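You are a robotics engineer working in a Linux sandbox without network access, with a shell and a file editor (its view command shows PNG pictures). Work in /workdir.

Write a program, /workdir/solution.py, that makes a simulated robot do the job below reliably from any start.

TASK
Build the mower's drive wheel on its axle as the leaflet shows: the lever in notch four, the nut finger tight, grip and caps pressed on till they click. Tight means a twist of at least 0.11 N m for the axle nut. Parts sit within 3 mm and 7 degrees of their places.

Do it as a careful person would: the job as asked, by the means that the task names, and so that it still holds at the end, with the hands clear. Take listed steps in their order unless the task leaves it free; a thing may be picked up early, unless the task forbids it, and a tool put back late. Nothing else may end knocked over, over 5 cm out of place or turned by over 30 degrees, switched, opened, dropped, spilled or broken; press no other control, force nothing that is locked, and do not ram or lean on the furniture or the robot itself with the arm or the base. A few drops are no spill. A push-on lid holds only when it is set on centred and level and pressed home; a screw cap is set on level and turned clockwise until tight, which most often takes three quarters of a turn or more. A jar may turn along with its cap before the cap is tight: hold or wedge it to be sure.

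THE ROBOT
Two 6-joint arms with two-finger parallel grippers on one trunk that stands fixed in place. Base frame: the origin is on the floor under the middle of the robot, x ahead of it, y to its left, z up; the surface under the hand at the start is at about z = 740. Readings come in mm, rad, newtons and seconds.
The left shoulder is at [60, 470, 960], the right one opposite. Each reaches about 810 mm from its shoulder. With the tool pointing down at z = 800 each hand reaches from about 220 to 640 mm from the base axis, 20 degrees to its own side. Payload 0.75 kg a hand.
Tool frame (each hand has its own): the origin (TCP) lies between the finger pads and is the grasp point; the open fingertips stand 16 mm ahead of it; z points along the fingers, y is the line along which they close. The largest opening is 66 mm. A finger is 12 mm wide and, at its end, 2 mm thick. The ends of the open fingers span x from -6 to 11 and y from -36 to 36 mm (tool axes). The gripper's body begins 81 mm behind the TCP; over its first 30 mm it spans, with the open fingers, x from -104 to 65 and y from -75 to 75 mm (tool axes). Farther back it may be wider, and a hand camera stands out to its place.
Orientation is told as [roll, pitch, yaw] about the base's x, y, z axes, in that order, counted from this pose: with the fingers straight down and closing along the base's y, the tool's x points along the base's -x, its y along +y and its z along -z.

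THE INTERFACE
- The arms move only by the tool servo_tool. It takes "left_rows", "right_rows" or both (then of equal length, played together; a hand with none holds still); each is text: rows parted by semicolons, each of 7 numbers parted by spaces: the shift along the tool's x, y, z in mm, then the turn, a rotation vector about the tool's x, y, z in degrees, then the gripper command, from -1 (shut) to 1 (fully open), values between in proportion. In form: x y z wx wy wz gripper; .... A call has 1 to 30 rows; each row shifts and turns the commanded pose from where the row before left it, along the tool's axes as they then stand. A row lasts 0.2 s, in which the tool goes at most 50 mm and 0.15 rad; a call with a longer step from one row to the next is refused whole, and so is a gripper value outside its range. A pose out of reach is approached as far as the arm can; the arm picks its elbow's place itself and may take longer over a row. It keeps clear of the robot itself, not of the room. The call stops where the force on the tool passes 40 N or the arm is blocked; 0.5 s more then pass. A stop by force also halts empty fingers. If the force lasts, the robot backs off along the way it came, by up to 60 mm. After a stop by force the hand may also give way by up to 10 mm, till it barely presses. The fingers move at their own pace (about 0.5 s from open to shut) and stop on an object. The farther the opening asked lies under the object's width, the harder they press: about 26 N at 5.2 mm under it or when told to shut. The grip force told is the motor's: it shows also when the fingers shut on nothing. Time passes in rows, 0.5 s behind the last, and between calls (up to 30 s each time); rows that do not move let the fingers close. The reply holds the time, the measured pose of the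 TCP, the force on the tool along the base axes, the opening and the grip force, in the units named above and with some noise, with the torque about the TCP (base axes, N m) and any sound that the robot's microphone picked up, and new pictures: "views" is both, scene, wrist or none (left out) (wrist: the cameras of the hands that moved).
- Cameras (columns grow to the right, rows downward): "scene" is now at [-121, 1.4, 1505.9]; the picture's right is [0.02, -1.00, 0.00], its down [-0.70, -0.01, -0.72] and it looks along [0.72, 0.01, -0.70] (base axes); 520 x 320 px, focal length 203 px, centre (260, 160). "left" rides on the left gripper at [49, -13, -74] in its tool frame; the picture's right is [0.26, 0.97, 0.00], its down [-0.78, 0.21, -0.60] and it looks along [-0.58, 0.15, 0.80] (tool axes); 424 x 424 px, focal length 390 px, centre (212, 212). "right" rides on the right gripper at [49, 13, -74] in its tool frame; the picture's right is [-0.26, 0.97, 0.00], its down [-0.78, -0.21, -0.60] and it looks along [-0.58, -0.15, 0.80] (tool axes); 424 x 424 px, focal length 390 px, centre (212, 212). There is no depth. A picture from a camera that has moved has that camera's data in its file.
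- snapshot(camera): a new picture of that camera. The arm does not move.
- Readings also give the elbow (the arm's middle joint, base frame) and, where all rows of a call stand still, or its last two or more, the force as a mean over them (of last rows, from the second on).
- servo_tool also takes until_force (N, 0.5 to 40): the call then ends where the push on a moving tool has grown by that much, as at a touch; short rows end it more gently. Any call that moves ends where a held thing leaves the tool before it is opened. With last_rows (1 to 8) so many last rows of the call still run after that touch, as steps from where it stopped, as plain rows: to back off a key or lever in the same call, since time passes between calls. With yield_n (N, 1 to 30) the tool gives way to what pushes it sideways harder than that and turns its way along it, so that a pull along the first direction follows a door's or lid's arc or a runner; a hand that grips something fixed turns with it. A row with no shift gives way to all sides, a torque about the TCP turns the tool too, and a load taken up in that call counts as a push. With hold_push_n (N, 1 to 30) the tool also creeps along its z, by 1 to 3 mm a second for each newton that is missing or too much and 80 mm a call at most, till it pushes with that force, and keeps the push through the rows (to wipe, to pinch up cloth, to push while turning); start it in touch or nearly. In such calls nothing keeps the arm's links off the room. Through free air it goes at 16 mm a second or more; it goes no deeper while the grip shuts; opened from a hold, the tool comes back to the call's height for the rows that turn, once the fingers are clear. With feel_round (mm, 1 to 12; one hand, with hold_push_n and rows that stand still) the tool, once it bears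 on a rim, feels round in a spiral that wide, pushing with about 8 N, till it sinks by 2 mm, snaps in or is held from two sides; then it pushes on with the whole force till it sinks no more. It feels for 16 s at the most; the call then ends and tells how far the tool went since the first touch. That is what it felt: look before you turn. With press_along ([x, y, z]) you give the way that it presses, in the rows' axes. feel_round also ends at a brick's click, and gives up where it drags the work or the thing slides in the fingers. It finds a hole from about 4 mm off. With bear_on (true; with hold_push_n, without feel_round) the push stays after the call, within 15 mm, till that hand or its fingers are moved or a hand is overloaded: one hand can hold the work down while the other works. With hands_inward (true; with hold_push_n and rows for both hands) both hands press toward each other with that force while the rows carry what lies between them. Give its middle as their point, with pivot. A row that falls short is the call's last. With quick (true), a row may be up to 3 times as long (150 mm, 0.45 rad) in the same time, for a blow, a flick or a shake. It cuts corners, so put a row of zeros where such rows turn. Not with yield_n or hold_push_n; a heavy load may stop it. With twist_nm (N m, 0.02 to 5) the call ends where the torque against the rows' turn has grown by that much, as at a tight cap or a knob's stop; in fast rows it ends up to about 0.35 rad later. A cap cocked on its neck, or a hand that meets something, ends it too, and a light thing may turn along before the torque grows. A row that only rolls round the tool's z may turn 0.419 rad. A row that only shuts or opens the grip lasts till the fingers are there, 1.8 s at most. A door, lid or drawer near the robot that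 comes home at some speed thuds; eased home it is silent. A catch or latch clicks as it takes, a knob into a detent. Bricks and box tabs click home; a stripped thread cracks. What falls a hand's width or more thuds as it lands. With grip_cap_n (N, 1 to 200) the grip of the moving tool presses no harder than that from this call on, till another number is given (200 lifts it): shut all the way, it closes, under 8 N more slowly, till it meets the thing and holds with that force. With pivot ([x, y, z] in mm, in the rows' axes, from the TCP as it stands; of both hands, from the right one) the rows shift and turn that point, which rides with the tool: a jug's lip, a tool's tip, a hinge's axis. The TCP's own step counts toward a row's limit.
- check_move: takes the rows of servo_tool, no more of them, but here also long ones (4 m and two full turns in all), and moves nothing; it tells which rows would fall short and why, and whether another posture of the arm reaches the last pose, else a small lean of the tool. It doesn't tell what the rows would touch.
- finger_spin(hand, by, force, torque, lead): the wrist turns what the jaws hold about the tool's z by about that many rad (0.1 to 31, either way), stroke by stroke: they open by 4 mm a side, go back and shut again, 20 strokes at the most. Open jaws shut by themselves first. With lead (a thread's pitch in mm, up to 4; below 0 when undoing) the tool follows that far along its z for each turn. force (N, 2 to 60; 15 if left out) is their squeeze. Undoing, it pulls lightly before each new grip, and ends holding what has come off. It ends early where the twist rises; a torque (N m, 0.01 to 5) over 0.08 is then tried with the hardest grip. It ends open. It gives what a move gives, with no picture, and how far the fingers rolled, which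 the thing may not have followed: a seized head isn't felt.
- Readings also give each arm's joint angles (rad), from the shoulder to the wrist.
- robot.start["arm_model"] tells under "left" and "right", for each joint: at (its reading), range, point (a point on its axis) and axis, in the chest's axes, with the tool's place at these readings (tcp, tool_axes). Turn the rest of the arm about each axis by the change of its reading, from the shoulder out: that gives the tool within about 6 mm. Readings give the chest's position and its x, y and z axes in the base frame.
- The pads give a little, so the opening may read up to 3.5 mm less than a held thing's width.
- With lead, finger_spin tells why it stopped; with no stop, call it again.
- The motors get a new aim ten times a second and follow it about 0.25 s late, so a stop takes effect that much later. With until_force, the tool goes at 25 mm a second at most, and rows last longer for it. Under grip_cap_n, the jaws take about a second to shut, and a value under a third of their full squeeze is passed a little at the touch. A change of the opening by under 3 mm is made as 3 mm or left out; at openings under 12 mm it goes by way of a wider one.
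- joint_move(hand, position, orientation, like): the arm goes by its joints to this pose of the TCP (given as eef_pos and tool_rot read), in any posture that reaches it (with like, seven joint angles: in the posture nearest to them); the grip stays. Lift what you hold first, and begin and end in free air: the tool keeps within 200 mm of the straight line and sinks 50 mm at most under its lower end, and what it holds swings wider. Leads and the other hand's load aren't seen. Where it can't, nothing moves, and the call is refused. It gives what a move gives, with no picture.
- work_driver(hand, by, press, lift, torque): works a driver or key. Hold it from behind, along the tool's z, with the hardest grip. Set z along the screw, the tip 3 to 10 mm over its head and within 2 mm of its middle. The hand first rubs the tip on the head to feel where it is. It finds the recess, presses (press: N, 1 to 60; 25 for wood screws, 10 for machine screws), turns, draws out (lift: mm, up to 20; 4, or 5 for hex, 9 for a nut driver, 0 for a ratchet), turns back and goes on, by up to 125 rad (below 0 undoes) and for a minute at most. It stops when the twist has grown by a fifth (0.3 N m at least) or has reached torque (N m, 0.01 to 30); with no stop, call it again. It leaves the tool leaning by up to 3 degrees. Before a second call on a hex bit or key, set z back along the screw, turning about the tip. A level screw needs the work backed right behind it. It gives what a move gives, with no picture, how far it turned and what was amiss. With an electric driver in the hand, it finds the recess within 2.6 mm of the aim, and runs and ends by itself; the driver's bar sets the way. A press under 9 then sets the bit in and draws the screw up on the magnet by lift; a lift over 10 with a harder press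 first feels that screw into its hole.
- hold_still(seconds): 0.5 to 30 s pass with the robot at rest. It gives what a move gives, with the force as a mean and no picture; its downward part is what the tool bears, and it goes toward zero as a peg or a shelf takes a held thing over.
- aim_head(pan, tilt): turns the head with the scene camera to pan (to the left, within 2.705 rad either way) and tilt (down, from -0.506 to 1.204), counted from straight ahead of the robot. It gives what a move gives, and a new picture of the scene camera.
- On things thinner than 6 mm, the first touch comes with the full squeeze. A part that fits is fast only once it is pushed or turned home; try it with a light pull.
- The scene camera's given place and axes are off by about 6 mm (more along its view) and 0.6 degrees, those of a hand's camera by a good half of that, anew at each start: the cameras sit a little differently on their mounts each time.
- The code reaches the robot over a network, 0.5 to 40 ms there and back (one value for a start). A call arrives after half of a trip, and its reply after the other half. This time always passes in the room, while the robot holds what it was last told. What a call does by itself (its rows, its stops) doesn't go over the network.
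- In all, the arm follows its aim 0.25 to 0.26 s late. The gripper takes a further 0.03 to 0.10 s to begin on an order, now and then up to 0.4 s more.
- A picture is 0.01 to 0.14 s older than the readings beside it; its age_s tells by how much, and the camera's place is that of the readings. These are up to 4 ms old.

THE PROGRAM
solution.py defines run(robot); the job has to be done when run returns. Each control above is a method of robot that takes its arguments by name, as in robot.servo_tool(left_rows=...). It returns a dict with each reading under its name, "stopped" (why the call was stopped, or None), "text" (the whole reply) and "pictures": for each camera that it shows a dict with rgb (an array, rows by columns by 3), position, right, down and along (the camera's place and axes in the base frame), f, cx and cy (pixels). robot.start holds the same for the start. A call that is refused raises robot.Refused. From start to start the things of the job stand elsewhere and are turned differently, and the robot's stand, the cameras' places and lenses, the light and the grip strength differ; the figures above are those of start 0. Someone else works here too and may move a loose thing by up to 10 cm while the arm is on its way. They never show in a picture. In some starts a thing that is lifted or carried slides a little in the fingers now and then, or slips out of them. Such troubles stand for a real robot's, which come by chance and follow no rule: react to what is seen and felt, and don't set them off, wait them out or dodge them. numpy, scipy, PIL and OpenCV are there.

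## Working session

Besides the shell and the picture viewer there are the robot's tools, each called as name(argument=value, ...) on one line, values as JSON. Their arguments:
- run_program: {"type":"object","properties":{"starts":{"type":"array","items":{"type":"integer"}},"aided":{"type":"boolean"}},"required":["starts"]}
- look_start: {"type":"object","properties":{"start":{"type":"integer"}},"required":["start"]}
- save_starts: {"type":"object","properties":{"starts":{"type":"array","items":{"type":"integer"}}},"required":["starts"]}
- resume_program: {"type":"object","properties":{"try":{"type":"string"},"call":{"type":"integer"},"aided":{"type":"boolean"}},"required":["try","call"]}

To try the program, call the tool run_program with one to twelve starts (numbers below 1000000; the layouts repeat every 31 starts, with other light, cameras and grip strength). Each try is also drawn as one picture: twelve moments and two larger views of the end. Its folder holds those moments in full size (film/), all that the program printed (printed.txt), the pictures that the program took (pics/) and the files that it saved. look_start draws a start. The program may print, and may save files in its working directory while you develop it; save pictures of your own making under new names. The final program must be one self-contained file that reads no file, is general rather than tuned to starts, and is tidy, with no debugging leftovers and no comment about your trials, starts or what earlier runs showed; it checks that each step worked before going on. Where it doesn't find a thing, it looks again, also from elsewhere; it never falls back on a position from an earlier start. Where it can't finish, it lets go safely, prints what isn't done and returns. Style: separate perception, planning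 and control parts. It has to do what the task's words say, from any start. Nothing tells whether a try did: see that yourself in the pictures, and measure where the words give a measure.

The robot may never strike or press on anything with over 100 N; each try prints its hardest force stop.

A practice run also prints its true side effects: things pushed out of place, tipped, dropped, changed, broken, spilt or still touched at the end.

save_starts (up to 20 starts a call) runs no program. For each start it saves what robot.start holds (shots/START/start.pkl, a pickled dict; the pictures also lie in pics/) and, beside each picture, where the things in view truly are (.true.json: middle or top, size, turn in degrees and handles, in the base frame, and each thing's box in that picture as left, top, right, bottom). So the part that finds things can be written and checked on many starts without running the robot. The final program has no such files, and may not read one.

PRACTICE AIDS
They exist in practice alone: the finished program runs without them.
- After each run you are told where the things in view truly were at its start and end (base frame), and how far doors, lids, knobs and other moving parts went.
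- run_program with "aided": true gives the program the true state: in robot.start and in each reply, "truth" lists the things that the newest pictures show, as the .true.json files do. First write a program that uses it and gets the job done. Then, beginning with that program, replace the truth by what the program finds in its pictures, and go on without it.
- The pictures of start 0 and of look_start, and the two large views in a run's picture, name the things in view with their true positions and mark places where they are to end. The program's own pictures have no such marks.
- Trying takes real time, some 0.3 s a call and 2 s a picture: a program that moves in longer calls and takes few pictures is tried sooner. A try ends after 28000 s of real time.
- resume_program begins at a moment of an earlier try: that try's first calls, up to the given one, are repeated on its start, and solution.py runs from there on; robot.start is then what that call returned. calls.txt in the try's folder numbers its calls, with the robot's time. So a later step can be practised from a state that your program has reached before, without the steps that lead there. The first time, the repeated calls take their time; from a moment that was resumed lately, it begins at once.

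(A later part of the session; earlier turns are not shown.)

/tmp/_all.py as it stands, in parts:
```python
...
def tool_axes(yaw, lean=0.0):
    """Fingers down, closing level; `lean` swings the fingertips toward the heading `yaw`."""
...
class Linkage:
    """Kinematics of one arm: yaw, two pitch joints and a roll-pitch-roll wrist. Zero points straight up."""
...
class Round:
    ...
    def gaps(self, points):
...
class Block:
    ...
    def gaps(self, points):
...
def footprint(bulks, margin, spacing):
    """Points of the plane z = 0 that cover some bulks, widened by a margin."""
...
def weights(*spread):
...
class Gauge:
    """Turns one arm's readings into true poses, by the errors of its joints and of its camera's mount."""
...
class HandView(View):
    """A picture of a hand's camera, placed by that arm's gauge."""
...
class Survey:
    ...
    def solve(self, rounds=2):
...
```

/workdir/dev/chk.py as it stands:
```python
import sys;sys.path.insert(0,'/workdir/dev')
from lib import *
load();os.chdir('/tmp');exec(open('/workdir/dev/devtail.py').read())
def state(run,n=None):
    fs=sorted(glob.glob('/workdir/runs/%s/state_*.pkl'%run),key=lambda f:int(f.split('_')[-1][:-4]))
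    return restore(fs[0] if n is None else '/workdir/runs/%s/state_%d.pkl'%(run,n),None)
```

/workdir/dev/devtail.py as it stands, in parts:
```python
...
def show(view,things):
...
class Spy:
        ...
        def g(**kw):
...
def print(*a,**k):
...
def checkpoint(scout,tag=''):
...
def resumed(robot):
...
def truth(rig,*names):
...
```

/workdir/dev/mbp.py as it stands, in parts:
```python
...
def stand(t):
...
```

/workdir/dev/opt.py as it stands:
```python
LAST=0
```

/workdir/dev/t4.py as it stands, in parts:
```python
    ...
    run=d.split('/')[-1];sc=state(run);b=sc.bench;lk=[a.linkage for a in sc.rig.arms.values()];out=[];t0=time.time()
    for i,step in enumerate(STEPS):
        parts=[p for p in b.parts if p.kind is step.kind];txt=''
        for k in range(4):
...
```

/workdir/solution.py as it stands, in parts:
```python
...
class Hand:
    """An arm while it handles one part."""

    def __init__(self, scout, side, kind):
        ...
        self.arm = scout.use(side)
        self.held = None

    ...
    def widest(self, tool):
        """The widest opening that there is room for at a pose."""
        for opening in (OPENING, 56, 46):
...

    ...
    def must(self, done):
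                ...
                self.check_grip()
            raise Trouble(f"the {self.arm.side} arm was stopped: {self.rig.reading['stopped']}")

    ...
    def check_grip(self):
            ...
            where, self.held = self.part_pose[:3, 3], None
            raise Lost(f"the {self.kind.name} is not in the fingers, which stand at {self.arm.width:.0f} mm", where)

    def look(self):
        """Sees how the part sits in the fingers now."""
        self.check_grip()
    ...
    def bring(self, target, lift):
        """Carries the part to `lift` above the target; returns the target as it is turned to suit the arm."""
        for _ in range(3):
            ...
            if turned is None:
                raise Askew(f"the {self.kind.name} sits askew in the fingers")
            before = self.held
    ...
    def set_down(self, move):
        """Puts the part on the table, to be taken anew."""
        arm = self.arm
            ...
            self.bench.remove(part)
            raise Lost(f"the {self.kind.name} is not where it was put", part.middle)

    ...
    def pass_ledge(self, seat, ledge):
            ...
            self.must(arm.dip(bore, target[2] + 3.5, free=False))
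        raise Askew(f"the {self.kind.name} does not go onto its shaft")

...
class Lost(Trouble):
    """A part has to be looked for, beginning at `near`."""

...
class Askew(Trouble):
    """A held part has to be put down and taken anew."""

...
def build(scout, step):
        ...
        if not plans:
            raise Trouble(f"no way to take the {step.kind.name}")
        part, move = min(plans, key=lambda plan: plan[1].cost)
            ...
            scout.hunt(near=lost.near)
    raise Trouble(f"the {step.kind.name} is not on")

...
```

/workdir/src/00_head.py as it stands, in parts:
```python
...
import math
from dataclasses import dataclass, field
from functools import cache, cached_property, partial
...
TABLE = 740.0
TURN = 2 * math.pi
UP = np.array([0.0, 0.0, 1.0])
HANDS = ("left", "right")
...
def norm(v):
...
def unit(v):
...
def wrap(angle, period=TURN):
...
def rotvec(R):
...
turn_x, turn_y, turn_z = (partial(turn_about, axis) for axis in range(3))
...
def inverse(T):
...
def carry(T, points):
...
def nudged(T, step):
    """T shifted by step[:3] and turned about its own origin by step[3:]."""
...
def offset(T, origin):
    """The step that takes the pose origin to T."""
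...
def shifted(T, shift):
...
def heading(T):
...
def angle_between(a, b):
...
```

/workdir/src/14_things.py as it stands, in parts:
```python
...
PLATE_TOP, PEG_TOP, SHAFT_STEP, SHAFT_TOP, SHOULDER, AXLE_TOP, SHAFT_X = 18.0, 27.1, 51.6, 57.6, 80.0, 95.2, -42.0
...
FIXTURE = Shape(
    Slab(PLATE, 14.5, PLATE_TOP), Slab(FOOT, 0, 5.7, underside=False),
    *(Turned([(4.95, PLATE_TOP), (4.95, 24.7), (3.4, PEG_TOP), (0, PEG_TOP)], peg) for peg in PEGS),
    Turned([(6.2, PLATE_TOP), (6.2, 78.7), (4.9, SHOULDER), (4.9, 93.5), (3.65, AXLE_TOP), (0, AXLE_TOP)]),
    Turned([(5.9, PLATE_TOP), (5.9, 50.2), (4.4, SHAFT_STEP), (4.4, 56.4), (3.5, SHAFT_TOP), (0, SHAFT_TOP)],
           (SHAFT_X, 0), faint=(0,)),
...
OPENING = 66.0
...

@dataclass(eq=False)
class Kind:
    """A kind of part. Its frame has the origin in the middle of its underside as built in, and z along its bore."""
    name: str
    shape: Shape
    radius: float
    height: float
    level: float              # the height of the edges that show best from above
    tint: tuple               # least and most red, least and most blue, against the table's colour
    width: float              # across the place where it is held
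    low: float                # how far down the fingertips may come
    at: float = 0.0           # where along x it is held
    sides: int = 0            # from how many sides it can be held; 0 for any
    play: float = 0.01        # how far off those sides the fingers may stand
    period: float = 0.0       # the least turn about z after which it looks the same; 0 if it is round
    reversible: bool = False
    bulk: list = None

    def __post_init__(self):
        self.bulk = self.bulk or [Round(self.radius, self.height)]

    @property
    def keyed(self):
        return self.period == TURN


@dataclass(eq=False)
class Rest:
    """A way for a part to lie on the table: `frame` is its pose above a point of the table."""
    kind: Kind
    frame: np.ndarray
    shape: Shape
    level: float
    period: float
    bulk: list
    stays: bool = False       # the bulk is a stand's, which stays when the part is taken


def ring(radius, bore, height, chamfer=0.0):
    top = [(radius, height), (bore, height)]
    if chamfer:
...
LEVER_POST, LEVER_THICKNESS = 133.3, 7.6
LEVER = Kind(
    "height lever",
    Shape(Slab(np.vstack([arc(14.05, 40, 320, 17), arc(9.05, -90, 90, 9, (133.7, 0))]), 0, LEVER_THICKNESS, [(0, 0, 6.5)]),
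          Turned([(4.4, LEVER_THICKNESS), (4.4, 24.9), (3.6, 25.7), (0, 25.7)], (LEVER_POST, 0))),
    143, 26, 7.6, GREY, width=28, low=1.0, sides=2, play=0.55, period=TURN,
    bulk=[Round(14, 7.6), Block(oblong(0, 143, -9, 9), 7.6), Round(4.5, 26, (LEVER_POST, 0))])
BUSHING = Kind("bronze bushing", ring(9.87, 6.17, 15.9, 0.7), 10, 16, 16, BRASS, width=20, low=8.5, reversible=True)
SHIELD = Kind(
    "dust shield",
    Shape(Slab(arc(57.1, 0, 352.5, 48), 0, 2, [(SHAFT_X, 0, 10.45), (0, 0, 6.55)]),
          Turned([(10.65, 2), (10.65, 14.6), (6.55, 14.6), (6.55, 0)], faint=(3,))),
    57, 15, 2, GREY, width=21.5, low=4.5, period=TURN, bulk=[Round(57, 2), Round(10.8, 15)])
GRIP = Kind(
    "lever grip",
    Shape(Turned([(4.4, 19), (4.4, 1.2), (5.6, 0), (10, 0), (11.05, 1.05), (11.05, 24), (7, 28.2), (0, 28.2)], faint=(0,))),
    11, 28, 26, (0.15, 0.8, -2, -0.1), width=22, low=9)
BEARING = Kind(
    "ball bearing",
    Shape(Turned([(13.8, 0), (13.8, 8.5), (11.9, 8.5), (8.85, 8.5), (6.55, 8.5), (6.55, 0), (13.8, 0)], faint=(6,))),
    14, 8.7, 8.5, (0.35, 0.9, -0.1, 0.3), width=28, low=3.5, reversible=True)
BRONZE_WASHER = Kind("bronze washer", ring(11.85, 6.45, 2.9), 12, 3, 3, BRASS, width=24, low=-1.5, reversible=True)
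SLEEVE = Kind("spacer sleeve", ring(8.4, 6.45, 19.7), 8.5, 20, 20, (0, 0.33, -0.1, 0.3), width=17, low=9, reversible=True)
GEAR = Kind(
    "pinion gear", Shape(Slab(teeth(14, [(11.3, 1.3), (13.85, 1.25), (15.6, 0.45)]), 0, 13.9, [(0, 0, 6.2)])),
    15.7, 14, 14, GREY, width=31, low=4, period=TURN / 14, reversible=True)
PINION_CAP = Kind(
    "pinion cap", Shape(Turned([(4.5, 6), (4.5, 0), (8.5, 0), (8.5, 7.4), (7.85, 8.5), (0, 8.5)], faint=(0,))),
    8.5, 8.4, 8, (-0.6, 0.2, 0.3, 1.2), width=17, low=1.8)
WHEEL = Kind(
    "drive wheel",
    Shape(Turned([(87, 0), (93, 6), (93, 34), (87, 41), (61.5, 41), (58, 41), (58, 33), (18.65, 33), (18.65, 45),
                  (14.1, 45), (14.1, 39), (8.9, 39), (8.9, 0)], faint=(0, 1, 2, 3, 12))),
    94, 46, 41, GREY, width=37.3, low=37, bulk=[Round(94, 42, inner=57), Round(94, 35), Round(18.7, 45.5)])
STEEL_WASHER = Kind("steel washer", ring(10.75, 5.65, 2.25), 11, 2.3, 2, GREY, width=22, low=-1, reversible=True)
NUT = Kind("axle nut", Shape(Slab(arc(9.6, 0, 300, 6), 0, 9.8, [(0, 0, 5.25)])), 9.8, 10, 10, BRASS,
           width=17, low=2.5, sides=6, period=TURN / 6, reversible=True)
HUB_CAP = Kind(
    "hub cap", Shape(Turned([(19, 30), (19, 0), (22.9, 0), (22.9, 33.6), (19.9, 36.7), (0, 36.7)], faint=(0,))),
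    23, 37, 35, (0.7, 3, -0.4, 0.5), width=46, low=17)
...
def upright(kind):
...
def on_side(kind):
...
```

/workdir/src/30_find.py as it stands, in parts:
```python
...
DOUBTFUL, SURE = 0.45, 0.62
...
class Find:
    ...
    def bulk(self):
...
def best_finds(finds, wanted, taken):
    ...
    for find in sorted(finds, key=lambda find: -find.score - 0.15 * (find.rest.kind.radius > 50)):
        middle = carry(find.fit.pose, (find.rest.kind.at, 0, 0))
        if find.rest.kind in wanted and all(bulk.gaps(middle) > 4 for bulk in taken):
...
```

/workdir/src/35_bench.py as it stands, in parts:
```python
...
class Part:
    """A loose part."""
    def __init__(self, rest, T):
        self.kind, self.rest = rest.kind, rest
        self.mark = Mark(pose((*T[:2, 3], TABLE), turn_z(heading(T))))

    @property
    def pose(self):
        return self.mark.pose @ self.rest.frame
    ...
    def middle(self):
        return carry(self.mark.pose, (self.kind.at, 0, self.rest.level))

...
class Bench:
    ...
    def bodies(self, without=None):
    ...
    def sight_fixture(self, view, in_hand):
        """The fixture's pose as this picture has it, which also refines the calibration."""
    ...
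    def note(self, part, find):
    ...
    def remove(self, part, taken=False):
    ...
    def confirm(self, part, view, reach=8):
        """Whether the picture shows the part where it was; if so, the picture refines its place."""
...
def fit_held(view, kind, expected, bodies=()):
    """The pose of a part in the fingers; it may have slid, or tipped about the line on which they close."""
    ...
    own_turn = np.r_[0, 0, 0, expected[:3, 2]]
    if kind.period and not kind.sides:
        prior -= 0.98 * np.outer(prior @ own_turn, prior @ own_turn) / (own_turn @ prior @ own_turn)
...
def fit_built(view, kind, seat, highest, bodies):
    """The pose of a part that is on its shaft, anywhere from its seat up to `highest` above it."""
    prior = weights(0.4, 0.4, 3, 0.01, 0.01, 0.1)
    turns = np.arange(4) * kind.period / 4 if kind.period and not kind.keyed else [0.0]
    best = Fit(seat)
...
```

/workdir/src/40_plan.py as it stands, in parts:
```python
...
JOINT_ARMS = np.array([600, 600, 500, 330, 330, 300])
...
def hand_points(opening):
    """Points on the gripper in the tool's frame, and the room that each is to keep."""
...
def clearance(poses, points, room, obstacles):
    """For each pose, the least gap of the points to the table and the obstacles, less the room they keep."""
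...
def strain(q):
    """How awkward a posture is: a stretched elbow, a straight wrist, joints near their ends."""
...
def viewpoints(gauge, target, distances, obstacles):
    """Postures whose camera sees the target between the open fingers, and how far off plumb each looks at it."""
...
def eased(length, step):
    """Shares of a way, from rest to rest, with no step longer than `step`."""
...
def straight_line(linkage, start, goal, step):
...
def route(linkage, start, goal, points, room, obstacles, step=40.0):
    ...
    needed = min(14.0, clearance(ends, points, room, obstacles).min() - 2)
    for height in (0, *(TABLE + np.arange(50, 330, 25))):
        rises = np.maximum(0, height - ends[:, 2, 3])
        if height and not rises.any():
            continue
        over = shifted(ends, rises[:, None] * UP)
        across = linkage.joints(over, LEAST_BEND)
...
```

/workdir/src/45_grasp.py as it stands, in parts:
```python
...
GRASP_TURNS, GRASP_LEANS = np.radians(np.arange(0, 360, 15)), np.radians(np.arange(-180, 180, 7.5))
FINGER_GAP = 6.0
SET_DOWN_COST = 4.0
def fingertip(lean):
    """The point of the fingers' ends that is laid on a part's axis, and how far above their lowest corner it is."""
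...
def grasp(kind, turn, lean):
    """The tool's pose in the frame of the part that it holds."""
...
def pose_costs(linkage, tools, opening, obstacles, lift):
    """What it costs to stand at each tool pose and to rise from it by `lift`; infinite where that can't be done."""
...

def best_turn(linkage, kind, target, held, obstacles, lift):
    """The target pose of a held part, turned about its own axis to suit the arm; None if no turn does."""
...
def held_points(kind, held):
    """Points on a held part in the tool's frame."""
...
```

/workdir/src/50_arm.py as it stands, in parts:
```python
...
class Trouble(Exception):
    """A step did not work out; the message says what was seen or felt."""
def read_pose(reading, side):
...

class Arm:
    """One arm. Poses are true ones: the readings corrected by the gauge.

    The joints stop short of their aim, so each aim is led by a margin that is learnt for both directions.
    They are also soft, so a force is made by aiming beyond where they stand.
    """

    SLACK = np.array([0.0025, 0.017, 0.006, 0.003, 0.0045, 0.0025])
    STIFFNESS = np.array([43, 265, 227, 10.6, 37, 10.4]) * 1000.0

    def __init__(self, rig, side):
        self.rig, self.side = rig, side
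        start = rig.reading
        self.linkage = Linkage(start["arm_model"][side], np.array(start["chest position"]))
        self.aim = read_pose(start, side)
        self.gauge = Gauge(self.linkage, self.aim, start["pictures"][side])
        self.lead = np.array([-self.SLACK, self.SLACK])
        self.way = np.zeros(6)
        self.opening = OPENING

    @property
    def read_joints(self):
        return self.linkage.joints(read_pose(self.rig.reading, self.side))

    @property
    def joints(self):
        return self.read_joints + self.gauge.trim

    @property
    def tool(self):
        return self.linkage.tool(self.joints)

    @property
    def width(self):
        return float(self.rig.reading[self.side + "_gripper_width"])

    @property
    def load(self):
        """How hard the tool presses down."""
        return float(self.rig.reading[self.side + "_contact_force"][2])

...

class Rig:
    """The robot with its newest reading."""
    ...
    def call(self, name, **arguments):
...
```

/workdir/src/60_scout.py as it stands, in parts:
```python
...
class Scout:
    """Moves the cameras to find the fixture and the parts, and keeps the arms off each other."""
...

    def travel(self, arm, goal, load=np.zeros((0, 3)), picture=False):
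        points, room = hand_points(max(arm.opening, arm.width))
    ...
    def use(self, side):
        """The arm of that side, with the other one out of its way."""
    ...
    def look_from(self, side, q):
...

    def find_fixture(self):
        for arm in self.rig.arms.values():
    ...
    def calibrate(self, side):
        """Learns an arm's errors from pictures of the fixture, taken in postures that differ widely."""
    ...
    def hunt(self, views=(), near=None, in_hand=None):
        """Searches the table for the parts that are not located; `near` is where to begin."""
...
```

```bash
cd /workdir && python3 - <<'E'
import re
p='src/50_arm.py';s=open(p).read()
a=s.index('class Arm:');b=s.index('class Rig:')
s=s[:a]+'''class Arm:
    """One arm. Poses are true ones: the readings corrected by the gauge.

    The joints sag and stop short of their aim, so each aim is led by a margin, which is refined as the arm moves.
    They are also soft, so a force is made by aiming beyond where they stand.
    """

    # Per joint: a fixed share, and a share for each mm by which the hand's weight hangs out from the joint.
    SAG = np.array([[0, -2, 6.5, 0, 0, 0], [0, 0.054, 0, 0.052, 0.063, 0]]) / 1000
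    SLACK = np.array([[2.6, 5.9, 7.5, 2.3, 3.4, 3.5], [0, 0.028, 0, 0.03, 0.009, 0]]) / 1000
    STIFFNESS = np.array([140, 300, 350, 75, 250, 50]) * 1000.0

    def __init__(self, rig, side):
        self.rig, self.side = rig, side
        start = rig.reading
        self.linkage = Linkage(start["arm_model"][side], np.array(start["chest position"]))
        self.aim = read_pose(start, side)
        self.gauge = Gauge(self.linkage, self.aim, start["pictures"][side])
        self.learnt = np.zeros((2, 6))
        self.way = np.zeros(6)
        self.opening = OPENING

    @property
    def read_joints(self):
        return self.linkage.joints(read_pose(self.rig.reading, self.side))

    @property
    def joints(self):
        return self.read_joints + self.gauge.trim

    @property
    def tool(self):
        return self.linkage.tool(self.joints)

    @property
    def width(self):
        return float(self.rig.reading[self.side + "_gripper_width"])

    @property
    def load(self):
        """How hard the tool presses down."""
        reading = self.rig.reading
        return float((reading.get(self.side + "_mean force") or reading[self.side + "_contact_force"])[2])

    def view(self):
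        """What the hand's camera shows now."""
        if self.side not in self.rig.reading.get("pictures", {}):
            self.play([], 1, picture=True)
        return HandView(self.rig.reading["pictures"][self.side], self.gauge, self.read_joints, self.width)

    def margins(self, q, way):
        """How far the aim has to lead each joint that goes down (-1), up (1) or is to bear no force (0)."""
        overhang = -self.linkage.rates(q, carry(self.linkage.tool(q), (0, 0, -110)))[2]
        slack = self.SLACK[0] + self.SLACK[1] * abs(overhang) + (self.learnt[1] - self.learnt[0]) / 2
        return self.learnt.mean(0) - self.SAG[0] - self.SAG[1] * overhang + way * slack

    def sync(self, aim):
        """Sets the aim outright, where the rows sent so far don't tell it."""
        R = aim[:3, :3] @ turn_y(math.pi)
        angles = [math.atan2(R[2, 1], R[2, 2]), -math.asin(R[2, 0]), math.atan2(R[1, 0], R[0, 0])]
        with suppress(self.rig.robot.Refused):
            self.rig.call("joint_move", hand=self.side, position=aim[:3, 3].tolist(), orientation=angles,
                          like=list(self.rig.reading[self.side + "_joint angles"]))
        self.aim, self.way = aim, np.zeros(6)

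    def send(self, aims, **options):
        rows = []
        for aim in aims:
            step = inverse(self.aim) @ aim
            numbers = np.r_[step[:3, 3], np.degrees(rotvec(step[:3, :3])), 2 * self.opening / OPENING - 1]
            rows.append(" ".join(f"{n:.4f}" for n in numbers))
            self.aim = aim
        stopped = self.rig.call("servo_tool", **{self.side + "_rows": ";".join(rows)}, **options)["stopped"]
        if stopped:
            self.aim, self.way = read_pose(self.rig.reading, self.side), np.zeros(6)
            if "now the measured" not in stopped:
                self.sync(self.aim)
        return not stopped

    def play(self, aims, rest=0, picture=False, **options):
        """Sends the aims as rows, then `rest` rows that stand still. True unless the robot stopped the move."""
        steps, last = [], self.aim
        for aim in aims:
            step = offset(aim, last)
            count = max(1, math.ceil(max(norm(step[:3]) / 48, norm(step[3:]) / 0.145)))
            steps += [nudged(last, step * (i + 1) / count) for i in range(count)]
            last = aim
        steps += [last] * rest
        for first in range(0, len(steps), 30):
            views = {"views": "wrist"} if picture and first + 30 >= len(steps) else {}
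            if not self.send(steps[first:first + 30], **views, **options):
                return False
        return True

    def follow(self, goals, free=True, picture=False, **options):
        """Takes the joints through the goals. In free air the margins are refined by where they end."""
        start = reached = self.joints
        aims, margin = [], self.linkage.joints(self.aim) - self.read_joints
        for goal in goals:
            moves = abs(goal - reached) > 0.0009
            self.way = np.where(moves, np.sign(goal - reached), self.way)
            reached = np.where(moves, goal, reached)
            margin = np.where(moves | (self.way == 0), self.margins(reached, self.way), margin)
            aims.append(self.linkage.tool(reached - self.gauge.trim + margin))
        if not self.play(aims, 2 if picture else 1, picture, **options):
            return False
        MOVES.append((self.side, self.linkage.joints(self.aim), self.read_joints, self.way.copy(), reached - start, reached - self.joints, free, _N[0]))  #D
        if free:
            miss = np.clip(reached - self.joints, -0.012, 0.012) * (reached != start)
            self.learnt += miss * np.array([np.where(self.way < 0, 0.35, 0.1), np.where(self.way > 0, 0.35, 0.1)])
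            self.learnt = np.clip(self.learnt, -0.02, 0.02)
        return True

    def slide(self, goal, step=12.0, **options):
        return self.follow(straight_line(self.linkage, self.tool, goal, step), **options)

    def aims_at(self, point, height):
        """Where a point of the tool would come to at that height, if the shoulder joint alone lowered it."""
        place = carry(self.tool, point)
        way = self.linkage.rates(self.joints, place)[:3, 1]
        return place + way * (height - place[2]) / way[2]

    def line_up(self, point, target, tolerance, turn=None, rounds=6):
        """Brings a point of the tool onto the line along which it will dip to the target.

        This is left to the wrist, whose joints move in the finest steps. `turn` tells how far the tool is
        yet to turn about the vertical.
        """
        for _ in range(rounds):
            miss = np.r_[target - self.aims_at(point, target[2]), 0, 0, turn() if turn else 0]
            note("    line up", miss[:2], miss[5] * 57)  #D
            if norm(miss[:2]) < tolerance and abs(miss[5]) < 0.006:
                break
            rates = self.linkage.rates(self.joints, carry(self.tool, point))
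            care = weights(0.2, 0.2, 1.5, 0.01, 0.01, 0.002 if turn else 0.01)
            coarse = max(0.0004, 0.0003 * norm(miss) ** 2)
            change = np.linalg.solve(rates.T @ care @ rates + weights(coarse, coarse, coarse, 0.03, 0.03, 0.03),
                                     rates.T @ care @ miss)
            if self.load > 9 or not self.follow([self.joints + change * 0.5, self.joints + change]):
                break

    def dip(self, point, height, **options):
        """Takes a point of the tool to a height by the shoulder joint alone: its way is then exact, however it jerks."""
        place = carry(self.tool, point)
        angle = (height - place[2]) / self.linkage.rates(self.joints, place)[2, 1]
        shares = eased(abs(height - place[2]), 3.0)
        return self.follow(self.joints + np.outer(shares, (0, angle, 0, 0, 0, 0)), **options)

    def feel(self, width, force=4.0):
        """Sinks straight down till the tool bears, feels round for a way on, and sinks till it bears again."""
        lower = self.linkage.joints(shifted(self.tool, -25 * UP)) - self.gauge.trim
        down = unit(self.linkage.tool(lower)[:3, 3] - self.linkage.tool(self.read_joints)[:3, 3]) @ self.aim[:3, :3]
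        if self.send([self.aim] * 3, hold_push_n=force, feel_round=width, press_along=down.tolist()):
            note("    feel: no stop")  #D
            self.sync(read_pose(self.rig.reading, self.side))

    def push(self, point, force, rows=5, rest=2):
        """Leans on what a point of the tool touches, with about this force beyond the friction."""
        give = self.linkage.rates(self.joints, carry(self.tool, point))[:3].T @ force / self.STIFFNESS
        goal = self.read_joints + give + self.margins(self.joints, np.clip(give / 0.004, -1, 1))
        self.way = np.zeros(6)
        return self.play(self.linkage.tool(np.linspace(self.linkage.joints(self.aim), goal, rows + 1)[1:]), rest)

    def press(self, point, force, done):
        """Presses down harder and harder, till `done` says so or the force is felt."""
        asked = 0.0
        for _ in range(9):
            if done() or self.load > force - 1.5:
                break
            asked = min(1.7 * force, asked + np.clip(0.8 * (force - self.load), 2, 7))
            pressed = self.push(point, -asked * UP, rows=4, rest=3)
            note("    press", round(asked), carry(self.tool, point), np.array(self.rig.reading[self.side + "_contact_force"]), self.load, self.rig.clicks)  #D
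            if not pressed:
                break

    def relax(self):
        """Takes all push off the tool, leaving it where it is."""
        for _ in range(2):
            start = self.joints
            self.push((0, 0, 0), np.zeros(3), rows=3, rest=0)
            if abs(self.joints - start).max() < 0.004:
                break

    def set_opening(self, opening):
        self.opening = float(np.clip(opening, 0, OPENING))
        self.play([], 2)


'''+s[b:]
open(p,'w').write(s)
p='src/00_head.py';s=open(p).read()
s=s.replace("from dataclasses import dataclass, field","from contextlib import suppress\nfrom dataclasses import dataclass, field, replace")
open(p,'w').write(s)

p='src/14_things.py';s=open(p).read()
s=s.replace('''BUSHING = Kind(''','''LEVER_BY_POST = replace(LEVER, width=8.8, low=11, at=LEVER_POST, sides=0)
BUSHING = Kind(''')
a=s.index('@dataclass(eq=False)\nclass Step')
s=s[:a]+'''@dataclass(eq=False)
class Step:
    """One part of the leaflet, with its seat in the fixture's frame."""
    kind: Kind
    seat: np.ndarray
    ledges: tuple             # the heights of its underside at which it meets something unless it is well centred
    key: float = None         # the height at which it meets something unless it is turned right
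    tamp: float = None        # the opening with which the fingertips press on its top
    short: float = 0.0        # how far above its seat the fingers have to let it go
    clicks: bool = False

    @property
    def depth(self):
        return self.ledges[0] - self.seat[2, 3]


NOTCH_FOUR = turn_z(math.radians(-16))
ON_AXLE, ON_SHAFT = (AXLE_TOP, SHOULDER), (SHAFT_TOP, SHAFT_STEP)
STEPS = [
    Step(LEVER, pose((0, 0, PLATE_TOP), NOTCH_FOUR), ON_AXLE, key=PEG_TOP),
    Step(BUSHING, pose((SHAFT_X, 0, PLATE_TOP)), ON_SHAFT, tamp=14),
    Step(SHIELD, pose((0, 0, 26)), ON_AXLE, key=34),
    Step(GRIP, pose(NOTCH_FOUR @ (LEVER_POST, 0, 26)), (44,), tamp=0, clicks=True),
    Step(BEARING, pose((0, 0, 41)), ON_AXLE, tamp=18),
    Step(BRONZE_WASHER, pose((SHAFT_X, 0, 34)), ON_SHAFT),
    Step(SLEEVE, pose((0, 0, 50)), ON_AXLE, tamp=14),
    Step(GEAR, pose((SHAFT_X, 0, 37)), ON_SHAFT, tamp=16),
    Step(PINION_CAP, pose((SHAFT_X, 0, SHAFT_STEP)), (SHAFT_TOP,), tamp=0, clicks=True),
    Step(WHEEL, pose((0, 0, 31)), (AXLE_TOP, 70), key=45),
    Step(BEARING, pose((0, 0, 70)), ON_AXLE, tamp=18, short=3.5),
    Step(STEEL_WASHER, pose((0, 0, 80)), (AXLE_TOP,), short=2.0),
    Step(NUT, pose((0, 0, 82)), (AXLE_TOP,)),
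    Step(HUB_CAP, pose((0, 0, 64)), (76,), tamp=0, clicks=True),
]
'''
open(p,'w').write(s)

p='src/45_grasp.py';s=open(p).read()
a=s.index('@dataclass(eq=False)\nclass Station');b=s.index('def best_turn')
s=s[:a]+'''@dataclass(eq=False)
class Station:
    """A pose of a part, with each arm's cost for each grasp of it there."""
    hold: Kind
    pose: np.ndarray
    costs: np.ndarray
    rest: Rest = None


def station(linkages, hold, T, obstacles, lift, rest=None):
    turn, lean = np.meshgrid(GRASP_TURNS, GRASP_LEANS, indexing="ij")
    tools = shifted(T @ grasp(hold, turn, lean), max(0, 0.3 - hold.low) * UP * (T[2, 3] < TABLE + 1))
    costs = np.array([pose_costs(linkage, tools, hold.width + 2 * FINGER_GAP, obstacles, lift) for linkage in linkages])
    if hold.sides:
        off = abs(wrap(GRASP_TURNS, TURN / hold.sides))
        costs += np.where(off > hold.play, np.inf, 2 * off)[:, None]
    return Station(hold, T, costs, rest)


def link(source, target):
    """The cost of the best single carry between two stations, with its arm and grasp."""
    total = source.costs + (target.costs if source.hold.keyed else target.costs.min(1, keepdims=True))
    best = np.unravel_index(np.argmin(total), total.shape)
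    return total[best], best


@dataclass
class Move:
    """One carry of a part: to its seat, or, with a `rest`, to a place on the table from which it is taken anew."""
    cost: float
    side: str
    hold: Kind
    frame: np.ndarray         # the part as it is to be built in, in the frame in which it was seen
    grasp: np.ndarray
    target: np.ndarray
    rest: Rest = None


def free_places(bench, rest, obstacles, count):
    """Poses for a part on free table, spread over the stretch where the arms work."""
    middle = rest.bulk[len(rest.bulk) // 2].at
    outline = footprint(rest.bulk, 14, 12.0)
    known = cKDTree(bench.cells[bench.is_table, :2])
    cells = bench.cells[bench.is_table & (abs(bench.cells[:, 1]) < 480) & (bench.cells[:, 0] < 660)]
    turns = np.arange(8) * TURN / 8 if rest.period == TURN else np.zeros(1)
    poses = (pose(cells[:, None], turn_z(turns)) @ pose((*-middle, 0))).reshape(-1, 4, 4)
    placed, middles = carry(poses, outline), np.repeat(cells, len(turns), axis=0)
    room = np.min([bulk.gaps(placed).min(-1) for bulk in obstacles], axis=0)
    on_table = (known.query(placed[..., :2])[0] < bench.CELL).all(-1)
    worth = np.where(on_table & (room > 0), np.minimum(room, 50) - 0.1 * np.linalg.norm(middles - (380, 0, TABLE), axis=1),
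                     -np.inf)
    chosen = []
    while count and np.isfinite(worth.max()):
        away = np.linalg.norm(middles - middles[np.argmax(worth)], axis=1)
        chosen += list(poses[(away < 1) & np.isfinite(worth)])
        worth[away < 55] = -np.inf
        count -= 1
    return chosen


def sources_of(linkages, part, hold, obstacles):
    """The stations at which a part can be taken as it lies; a grasp that has failed on it costs more."""
    frames = [np.eye(4)] + [pose(hold.height * UP, turn_x(math.pi))] * (hold.reversible and part.lying)
    sources = [station(linkages, hold, part.pose @ frame, obstacles, 40) for frame in frames]
    for source in sources:
        axes = source.pose[:3, :3] @ tool_axes(*np.meshgrid(GRASP_TURNS, GRASP_LEANS, indexing="ij"))
        for side, failed in part.failed_grasps:
            source.costs[HANDS.index(side)] += 3 * ((axes * failed).sum((-1, -2)) > 2.75)
    return sources


def next_move(linkages, bench, part, step, keep_off=()):
    """The first carry of the cheapest way to bring a part to its seat; None if there is none.

    With `keep_off`, the way leads by a place on the table that is clear of those bulks.
    """
    kind, obstacles = part.kind, bench.obstacles()
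    others = bench.obstacles(part) + (part.bulk if part.rest.stays else []) + list(keep_off)
    seat = shifted(bench.fixture.pose @ bench.seat(step), step.short * UP)
    goal = station(linkages, kind, seat, others + [bulk.placed(seat) for bulk in kind.bulk], step.depth + 16)
    holds = [kind] + [LEVER_BY_POST] * (kind is LEVER)
    sources = [source for hold in holds for source in sources_of(linkages, part, hold, obstacles)]
    ways = [(*link(source, goal), source, goal) for source in sources if source.hold is kind and not keep_off]
    if all(way[0] > SET_DOWN_COST + 2 for way in ways):
        stops = [{hold: station(linkages, hold, T @ rest.frame, others + [bulk.placed(T) for bulk in rest.bulk], 40, rest)
                  for hold in holds}
                 for rest in [upright(kind)] + [on_side(kind)] * part.lying
                 for T in free_places(bench, rest, others, 10 if rest.period == TURN else 24)]
        onward = [link(stop[kind], goal)[0] for stop in stops]
        ready = [(stops[i], onward[i]) for i in np.argsort(onward)[:10]]
        for stop, cost in zip(stops, onward):
            cost = min(cost, *(link(stop[hold], then[hold])[0] + SET_DOWN_COST + last
                               for then, last in ready for hold in holds))
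            for source in sources:
                first, how = link(source, stop[source.hold])
                ways.append((first + SET_DOWN_COST + cost, how, source, stop[source.hold]))
    ways = [way for way in ways if np.isfinite(way[0])]
    if not ways:
        return None
    cost, (arm, turn, lean), source, target = min(ways, key=lambda way: way[0])
    return Move(cost, HANDS[arm], source.hold, inverse(part.pose) @ source.pose,
                grasp(source.hold, GRASP_TURNS[turn], GRASP_LEANS[lean]), target.pose, target.rest)


def in_the_way(linkages, bench, part, coming):
    """Whether some bulks that are to come would cover a part, or make it hard to take."""
    outline = carry(part.mark.pose, footprint(part.rest.bulk, 0, 8.0))
    gap = min(bulk.gaps(outline).min() for bulk in coming)
    if not 4 < gap < 90:
        return gap <= 4
    now, then = (station(linkages, part.kind, part.pose, bench.obstacles() + more, 40).costs.min() for more in ([], coming))
    return then > now + 2


'''+s[b:]
open(p,'w').write(s)

p='src/35_bench.py';s=open(p).read()
s=s.replace('''turn_z(heading(T))))

''','''turn_z(heading(T))))
        self.failed_grasps = []

''',1)
s=s.replace('''    @property
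    def middle(self):''','''    @property
    def lying(self):
        return bool(self.rest.frame[2, 2] < 0.5)

    @property
    def middle(self):''')
s=s.replace("carry(self.mark.pose, (self.kind.at, 0, self.rest.level))","carry(self.mark.pose, (0, 0, self.rest.level))")
s=s.replace('''    prior = weights(0.4, 0.4, 3, 0.01, 0.01, 0.1)
''','''    prior = weights(0.4, 0.4, 3, 0.03, 0.03, 0.1)
''')
s=s.replace("if kind.period and not kind.sides:","if kind.period and kind is not NUT:")
open(p,'w').write(s)
p='src/30_find.py';s=open(p).read()
s=s.replace("middle = carry(find.fit.pose, (find.rest.kind.at, 0, 0))","middle = find.fit.pose[:3, 3]")
open(p,'w').write(s)

p='src/40_plan.py';s=open(p).read()
s=s.replace('''    for height in (0, *(TABLE + np.arange(50, 330, 25))):
        rises = np.maximum(0, height - ends[:, 2, 3])
        if height and not rises.any():
            continue
''','''    far = norm(ends[1, :2, 3] - ends[0, :2, 3]) > 120
    least = np.maximum(0, TABLE + 58 - carry(ends, points)[..., 2].min(1)) * far
    for height in (0, *(TABLE + np.arange(50, 330, 25))):
        rises = np.maximum(least, height - ends[:, 2, 3])
        if height and np.all(rises == least):
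            continue
''')
open(p,'w').write(s)

p='src/60_scout.py';s=open(p).read()
s=s.replace('''    def find_fixture(self):''','''    def look_at(self, target, slant=0.7, other_than=()):
        """A close view of a point, about `slant` off plumb, from none of the places given."""
        options = []
        for side, arm in self.rig.arms.items():
            q, slants, distances = viewpoints(arm.gauge, target, (150, 185, 220), self.obstacles())
            costs = (3 * abs(slants - slant) + distances / 150 + 0.5 * strain(q) + (side != self.busy)
                     + abs((q - arm.joints) * JOINT_ARMS).max(1) / 400 * (side == self.busy))
            for eye in other_than:
                costs += 3 * (np.linalg.norm((arm.linkage.tool(q) @ arm.gauge.mount)[:, :3, 3] - eye, axis=1) < 110)
            options += [(costs.min(), side, q[np.argmin(costs)])] if len(q) else []
        if not options:
            raise Trouble("no camera can be brought to look at the work")
        return self.look_from(*min(options, key=lambda option: option[0])[1:])

    def inspect(self, step):
        """Where a part has come to sit, in the fixture's frame; None if it doesn't show on its shaft."""
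        bench, eyes, best = self.bench, [], (DOUBTFUL, None)
        seat = bench.seat(step)
        spot = (95, 0, LEVER_THICKNESS) if step.kind is LEVER else (0, 0, step.kind.height)
        for _ in range(3):
            view = self.look_at(carry(bench.fixture.pose @ seat, spot), other_than=eyes)
            eyes.append(view.eye)
            fixture = bench.sight_fixture(view, [(step.kind.shape, bench.fixture.pose @ seat)])
            fit = fit_built(view, step.kind, fixture @ seat, step.depth + 2, bench.bodies())
            note("  built", step.kind.name, round(fit.support, 2), fit.count, offset(fit.pose, fixture @ seat) * (1, 1, 1, 57, 57, 57))  #D
            show(view, [(step.kind.shape, fit.pose), (FIXTURE, fixture)])  #D
            truth(self.rig, step.kind.name)  #D
            if fit.support > best[0]:
                best = fit.support, inverse(fixture) @ fit.pose
            if best[0] > SURE:
                break
        return best[1]

    def find_fixture(self):''')
s=s.replace("load=np.zeros((0, 3)), picture=False):","load=np.zeros((0, 3)), picture=False):")
open(p,'w').write(s)
E
cat > src/70_job.py <<'E'


# ====================================================================== control: handling the parts

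class Lost(Trouble):
    """A part has to be looked for, beginning at `near`."""

    def __init__(self, message, near):
        super().__init__(message)
        self.near = np.array([near[0], near[1], TABLE])


class Askew(Trouble):
    """A held part has to be put down and taken anew."""


class Hand:
    """An arm while it handles one part."""

    def __init__(self, scout, side, kind):
        self.scout, self.bench, self.rig, self.kind = scout, scout.bench, scout.rig, kind
        self.arm = scout.use(side)
        self.held = None

    @property
    def part_pose(self):
        return self.arm.tool @ self.held

    def grips(self):
        return -5 < self.arm.width - self.kind.width < 3.5

    def check_grip(self):
        if not self.grips():
            where, self.held = self.part_pose[:3, 3], None
            raise Lost(f"the {self.kind.name} is not in the fingers, which stand at {self.arm.width:.0f} mm", where)

    def must(self, done):
        if not done:
            if self.held is not None:
                self.check_grip()
            raise Trouble(f"the {self.arm.side} arm was stopped: {self.rig.reading['stopped']}")

    def widest(self, tool):
        """The widest opening that there is room for at a pose."""
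        for opening in (OPENING, 56, 46):
            if opening > self.kind.width + 12 and clearance(tool[None], *hand_points(opening), self.bench.obstacles())[0] > 5:
                return opening
        return min(OPENING, self.kind.width + 12)

    def lower(self, goal, over):
        """Brings the fingertips down to a pose from `over` above it, and lines them up on the way."""
        arm, tip = self.arm, np.array([3.15, 0, 16.3])
        self.must(arm.slide(shifted(goal, over * UP), 8))
        if over > 14:
            self.must(arm.slide(shifted(goal, 7 * UP), 4))
        arm.line_up(tip, carry(goal, tip), 1.0)
        for _ in range(3):
            self.must(arm.dip(tip, carry(goal, tip)[2]))
            note("    lower", offset(arm.tool, goal)[:3], arm.load)  #D
            if abs(carry(arm.tool, tip)[2] - carry(goal, tip)[2]) < 1.0 or arm.load > 6:
                break

    def take(self, T, tool):
        """Shuts the fingers, with the tool at this pose, on a part that lies at T."""
        arm, kind = self.arm, self.kind
        lowest = carry(tool, hand_points(kind.width)[0])[:, 2].min()
        arm.set_opening(kind.width + 2 * FINGER_GAP)
        self.lower(shifted(tool, max(0, TABLE + 0.1 - lowest) * UP), max(8, min(25, kind.height - kind.low + 5)))
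        arm.set_opening(0)
        self.held = inverse(arm.tool) @ T
        note("  shut", kind.name, arm.width, "off", offset(self.held, inverse(tool) @ T) * (1, 1, 1, 57, 57, 57))  #D
        self.held[1, 3] -= carry(self.held, (kind.at, 0, kind.low))[1]

    def pick(self, part, move):
        arm = self.arm
        hover = shifted(part.pose @ move.frame @ move.grasp, 40 * UP)
        arm.opening = self.widest(hover)
        self.scout.travel(arm, arm.linkage.joints(hover), picture=True)
        if not self.bench.confirm(part, arm.view(), 22):
            self.bench.remove(part)
            raise Lost(f"the {self.kind.name} is not where it was", part.middle)
        part.failed_grasps.append((arm.side, hover[:3, :3]))
        self.take(part.pose @ move.frame, part.pose @ move.frame @ move.grasp)
        self.bench.remove(part, taken=self.grips())
        self.check_grip()
        self.must(arm.slide(shifted(arm.tool, 7 * UP), 3, free=False))
        self.must(arm.slide(shifted(arm.tool, 30 * UP), 8, picture=True))
        self.look()

    def look(self):
        """Sees how the part sits in the fingers now."""
        self.check_grip()
        view = self.arm.view()
        fit = fit_held(view, self.kind, view.tool @ self.held, [(FIXTURE, self.bench.fixture.pose)])
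        note("  held", round(fit.support, 2), fit.count, self.arm.width, offset(inverse(view.tool) @ fit.pose, self.held) * (1, 1, 1, 57, 57, 57))  #D
        show(view, [(self.kind.shape, fit.pose), (FIXTURE, self.bench.fixture.pose)])  #D
        if fit.support > 0.35:
            self.held = inverse(view.tool) @ fit.pose
        return view

    def bring(self, target, lift):
        """Carries the part to `lift` above the target; returns the target as it is turned to suit the arm."""
        for _ in range(3):
            turned = best_turn(self.arm.linkage, self.kind, target, self.held, self.bench.obstacles(), lift)
            if turned is None:
                raise Askew(f"the {self.kind.name} sits askew in the fingers")
            before = self.held
            try:
                self.scout.travel(self.arm, self.arm.linkage.joints(shifted(turned, lift * UP) @ inverse(self.held)),
                                  held_points(self.kind, self.held), picture=True)
            finally:
                self.check_grip()
            view = self.look()
            change = offset(self.held, before)
            if norm(change[:3]) < 4 and angle_between(self.held[:3, 2], before[:3, 2]) < 0.07:
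                break
        if not self.kind.keyed:
            turned = turned @ pose(R=turn_z(rotvec(turned[:3, :3].T @ self.part_pose[:3, :3])[2]))
        return turned, view

    def release(self):
        self.arm.relax()
        self.arm.set_opening(self.kind.width + 8)
        self.held = None

    def rise(self, by):
        self.must(self.arm.slide(shifted(self.arm.tool, by * UP), 8))

    def set_down(self, target, rest):
        """Puts the part on the table, to be taken anew."""
        arm = self.arm
        goal = self.bring(target, 25)[0] @ inverse(self.held)
        self.must(arm.slide(shifted(goal, 5 * UP), 6))
        self.must(arm.slide(shifted(goal, -1.5 * UP), 2.5, free=False))
        place = self.part_pose
        self.release()
        self.rise(40)
        arm.opening = self.widest(arm.tool)
        arm.play([], 2, picture=True)
        part = Part(rest, place if rest.frame[2, 2] > 0.5 else pose(
            carry(place, (0, 0, self.kind.height / 2)), turn_z(math.atan2(place[1, 2], place[0, 2]))))
        self.bench.parts.append(part)
        if not self.bench.confirm(part, arm.view(), 22):
            self.bench.remove(part)
            raise Lost(f"the {self.kind.name} is not where it was put", part.middle)


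class Fitter(Hand):
    """An arm while it builds in the part of one step. Heights count from the table."""

    def __init__(self, scout, side, step):
        super().__init__(scout, side, step.kind)
        self.step, self.seat = step, None

    @property
    def height(self):
        return self.part_pose[2, 3] - TABLE

    @property
    def home(self):
        return self.step.seat[2, 3]

    def tool_for(self, height, turn=0.0):
        """The tool's pose with the part on its shaft's axis at this height."""
        return shifted(self.seat @ pose(R=turn_z(turn)), (height - self.home) * UP) @ inverse(self.held)

    def report(self, tag):  #D
        note("  " + tag, round(self.height, 1), offset(self.part_pose, self.seat) * (1, 1, 1, 57, 57, 57), np.array(self.rig.reading[self.arm.side + "_contact_force"]), self.arm.width, self.rig.reading["clock"])  #D

    def approach(self):
        """Brings the part over its shaft."""
        bench, step = self.bench, self.step
        seat, view = self.bring(bench.fixture.pose @ bench.seat(step), step.depth + 18)
        fixture = bench.sight_fixture(view, [(self.kind.shape, view.tool @ self.held)])
        self.seat = pose(carry(fixture, bench.seat(step)[:3, 3]), seat[:3, :3])
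        self.must(self.arm.slide(self.tool_for(step.ledges[0] + 9), 4))

    def pass_ledge(self, ledge):
        arm, free = self.arm, ledge == self.step.ledges[0]
        turn = (lambda: wrap(heading(self.seat) - heading(self.part_pose))) if self.kind.keyed else None
        for attempt in range(5):
            if self.height < ledge - 1.8:
                return
            if attempt:
                self.must(arm.slide(self.tool_for(ledge + 7), 4, free=False, picture=True))
                self.look()
            self.must(arm.slide(self.tool_for(ledge + 3.5), 4, free=free))
            arm.line_up(self.held[:3, 3], (*self.seat[:2, 3], TABLE + ledge), 0.6, turn, rounds=6 if free else 2)
            self.must(arm.dip(self.held[:3, 3], TABLE + ledge - 4, free=False))
            self.report("dipped %d" % ledge)  #D
            if self.height > ledge - 1.8:
                arm.feel(2.5 + 0.5 * attempt)
                self.report("felt")  #D
                self.check_grip()
        if self.height > ledge - 1.8:
            raise Askew(f"the {self.kind.name} does not go onto its shaft")

    def wiggle(self, height, angle):
        """Turns the part to and fro while it bears lightly on its way down to this height."""
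        start = self.height
        turns = angle * np.sin(np.linspace(0, 1.5 * TURN, 25)[1:]) * np.linspace(1, 0.6, 24)
        heights = np.interp(range(24), (0, 3, 23), (start, height, height))
        self.must(self.arm.follow(self.arm.linkage.joints(np.array(list(map(self.tool_for, heights, turns)))), free=False))
        self.report("wiggled")  #D

    def thread(self):
        """Takes the part down its shaft, as far as it goes without force."""
        arm, step = self.arm, self.step
        for ledge in step.ledges:
            self.pass_ledge(ledge)
        if step.key:
            if self.height > step.key + 2:
                self.must(arm.slide(self.tool_for(step.key + 1), 4, free=False))
            self.wiggle(max(self.home, min(self.height, step.key) - 2.5), 0.05)
        while self.height > self.home + step.short + 0.3:
            before = self.height
            self.must(arm.slide(self.tool_for(max(self.home + step.short - 1.5, before - 12)), 4, free=False))
            self.report("down")  #D
            if self.height > before - 3 or arm.load > 6:
                break

    def tamp(self, height):
        """Presses the part, which stands at this height, home with the fingertips on its top."""
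        arm, step, clicks = self.arm, self.step, self.rig.clicks
        tip, above = fingertip(-math.asin(arm.tool[2, 0]))
        top = np.r_[self.seat[:2, 3], TABLE + height + self.kind.height + above]
        self.must(arm.slide(pose(top + 6 * UP, arm.tool[:3, :3]) @ pose(-tip), 5))
        arm.line_up(tip, top, 0.8)
        arm.set_opening(step.tamp)
        self.must(arm.dip(tip, top[2] - 2, free=False))
        note("  tamp", carry(arm.tool, tip) - top, arm.load, arm.width)  #D
        arm.press(tip, 32, lambda: self.rig.clicks > clicks)
        arm.relax()
        note("  tamped", carry(arm.tool, tip)[2] - above - self.kind.height - TABLE, self.home)  #D
        if step.tamp:
            arm.set_opening(step.tamp + 8)

    def fit_on(self):
        arm, step, clicks = self.arm, self.step, self.rig.clicks
        self.approach()
        self.thread()
        if self.kind is WHEEL:
            arm.press(self.held[:3, 3], 25, lambda: False)
        height = self.height
        self.release()
        if step.tamp is not None and (self.rig.clicks == clicks if step.clicks else height > self.home + 0.7):
            self.tamp(height)
        lowest = carry(arm.tool, hand_points(arm.opening)[0])[:, 2].min() - TABLE
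        self.rise(max(step.ledges[0], self.home + self.kind.height) + 12 - lowest)


# ====================================================================== the job

def plan(scout, step, parts, keep_off=()):
    linkages = [arm.linkage for arm in scout.rig.arms.values()]
    plans = [(part, next_move(linkages, scout.bench, part, step, keep_off)) for part in parts]
    plans = [(part, move) for part, move in plans if move]
    if not plans:
        raise Trouble(f"no way to take the {step.kind.name}")
    part, move = min(plans, key=lambda plan: plan[1].cost)
    note(step.kind.name, move.side, "cost", round(move.cost, 1), "lean", np.degrees(math.asin(move.grasp[2, 0])).round(), "via", None if move.rest is None else move.target[:3, 3])  #D
    return part, move


def clear_way(scout, step):
    """Moves aside the parts that this step would cover or hem in."""
    bench, linkages = scout.bench, [arm.linkage for arm in scout.rig.arms.values()]
    coming = [bulk.placed(bench.fixture.pose @ bench.seat(step)) for bulk in step.kind.bulk]
    for part in list(bench.parts):
        if part.kind is not step.kind and in_the_way(linkages, bench, part, coming):
            later = next(later for later in STEPS if later.kind is part.kind and later not in bench.built)
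            move = plan(scout, later, [part], coming)[1]
            hand = Hand(scout, move.side, move.hold)
            hand.pick(part, move)
            hand.set_down(move.target, move.rest)


def build(scout, step):
    bench = scout.bench
    for _ in range(8):
        try:
            clear_way(scout, step)
            part, move = plan(scout, step, [part for part in bench.parts if part.kind is step.kind])
            hand = Hand(scout, move.side, move.hold) if move.rest else Fitter(scout, move.side, step)
            hand.pick(part, move)
            if move.rest:
                hand.set_down(move.target, move.rest)
                continue
            hand.fit_on()
            found = scout.inspect(step)
            bench.built[step] = bench.seat(step) if found is None else found
            return
        except Lost as lost:
            print(lost)
            arm = scout.rig.arms[scout.busy]
            arm.set_opening(max(arm.width, arm.opening) + 8)
            scout.hunt(near=lost.near)
    raise Trouble(f"the {step.kind.name} is not on")


def run(robot):
    scout = resumed(robot)
    if not scout:
        scout = Scout(Rig(robot))
        scout.find_fixture()
        scout.hunt(scout.calibrate("left") + scout.calibrate("right"))
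    for step in STEPS[:LAST]:
        if step not in scout.bench.built:
            checkpoint(scout, step.kind.name)
            build(scout, step)
    checkpoint(scout)
    scout.use(None)
E
python3 - <<'E'
s=open('/workdir/dev/t4.py').read()
s=s.replace("    for i,step in enumerate(STEPS):\n","""    for p in b.parts: p.failed_grasps=[]
    for i,step in enumerate(STEPS):
        coming=[k.placed(b.fixture.pose@b.seat(step)) for k in step.kind.bulk]
        for p in list(b.parts):
            if p.kind is not step.kind and in_the_way(lk,b,p,coming):
                m=next_move(lk,b,p,next(l for l in STEPS if l.kind is p.kind and l not in b.built),coming);out.append('[%s %s]'%(p.kind.name,m and round(m.cost)))
                if m: b.remove(p,True);b.parts.append(Part(m.rest,m.target@inverse(m.rest.frame)))
""")
open('/workdir/dev/t4.py','w').write(s)
E
timeout 550 python3 dev/t4.py 017
```

```text
start0 r7 r15 r7 r59(4) l15 r15 l15 r15 r15 l15 l15 l15 l15 r0 8s
start1 r7(2) l0 r7 r82(8)>r44 l15 r15 l15 r15 r15 [ball bearing 6] l15 l15 l15 l15 r7 15s
start10 r15(3) r15 r7 r60(9)>r44 r7 r15 l45(4) r15 r15 l44(4) r22 l44(4) l7(5)>r7 r22 11s
start17 r7(15)>r45 r7(5)>l22 r37(3) r90(7)>r44 l22 r7(5)>l22 l29 r7(5)>l22 r7(5)>l22 l29 l22 l22 l22 NONE 43s
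start2 l22(6)>r7 l22 r7 r82(7)>r44 r7 r15 l29 r15 r15 l29 r22 l22 l29 r22 22s
start20 r0 r7 r0 r52(3) r7 r7 l7(4)>r7 r7 r22 l22(7)>r37 r7 l7(4)>r7 r7 r7 11s
start4 r7 r7 r7 r59(5) r29 r7 l37(2) r7 r7 l37(2) l37(2) l37(2) l45(4) r7 6s
start5 r15(5)>r0 r15 r7 r82(7)>r44 l22 r7 r22 r7 r15 l29 l45(4) l22 l22 r29 24s
start6 r7 r15 r7 r59(4) r22 r15 r7 r7 r7 [hub cap 4] l29 l29 l29 r7 r7 11s
start7 r29(3) r37(2) r22 r52(3) l22 r29(2) l22 r29 r29 l22 l22 l22 l22 r22 4s
start8 NONE r7 r7 r60(10)>r44 r7 r7 l29 r7 r7 l29 l22 l22 r7 r7 20s
start9 r7 r22 r7 r44(3) r22 r7 r7 r22 r7 l29 l29 l29 r7 l29 7s
```

```bash
cd /workdir && cat > dev/t5.py <<'E'
exec(open('/workdir/dev/chk.py').read())
sc=state('017_start17');b=sc.bench;lk=[a.linkage for a in sc.rig.arms.values()]
p=[p for p in b.parts if p.kind is HUB_CAP][0];p.failed_grasps=[]
def src(): 
    s=station(lk,HUB_CAP,p.pose,b.obstacles(),40);return np.isfinite(s.costs).sum((1,2)),s.costs.min((1,2)),np.degrees(GRASP_LEANS[np.isfinite(s.costs[1]).any(0)])
print(p.pose[:3,3],src())
for st in STEPS[:10]: b.built[st]=b.seat(st)
print(src());print(next_move(lk,b,p,STEPS[-1]))
sc=state('017_start8');b=sc.bench;lk=[a.linkage for a in sc.rig.arms.values()]
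p=[p for p in b.parts if p.kind is LEVER][0];p.failed_grasps=[]
print(len(free_places(b,upright(LEVER),b.obstacles(p),10)),b.is_table.mean())
seat=b.fixture.pose@b.seat(STEPS[0]);g=station(lk,LEVER,seat,b.obstacles(p)+[k.placed(seat) for k in LEVER.bulk],STEPS[0].depth+16);print(np.isfinite(g.costs).sum((1,2)))
im=np.zeros((60,30),'u1')
for c,t in zip(b.cells,b.is_table): im[int((c[1]+620)/20),int((c[0]-200)/20)]=1+t
print('\n'.join(''.join(' .#'[v] for v in r[::-1]) for r in im.T[::-1]))
E
python3 dev/t5.py
```

```text
[667.2 -47.6 740. ] (array([0, 0]), array([inf, inf]), array([], dtype=float64))
(array([0, 0]), array([inf, inf]), array([], dtype=float64))
None
52 0.9158878504672897
[10 56]
                                                            
                                                            
                                                            
      ..########...                    .......###########.. 
      .#########....         ................############.. 
      .####################......#########################. 
      .######################...##########################. 
      .######################..###########################. 
      .#####################...############################ 
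      .################.####..############################# 
      .####################.############################### 
      .#################################################### 
      .#################################################### 
      .#################################################### 
      .###########################   .##################### 
      .#####################          ####################. 
      .#####################          .##################.. 
      .#####################          .###################. 
      .#####################          .###########.######## 
      .#####################          ##################### 
      .#####################          ##################### 
      .##################### ######. ###################### 
      .####################.############################### 
      .#################################################### 
      .#################################################### 
      .#################################################### 
      .#################################################### 
      .#################################################... 
      .###################.....###############.######...... 
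                                                            
```

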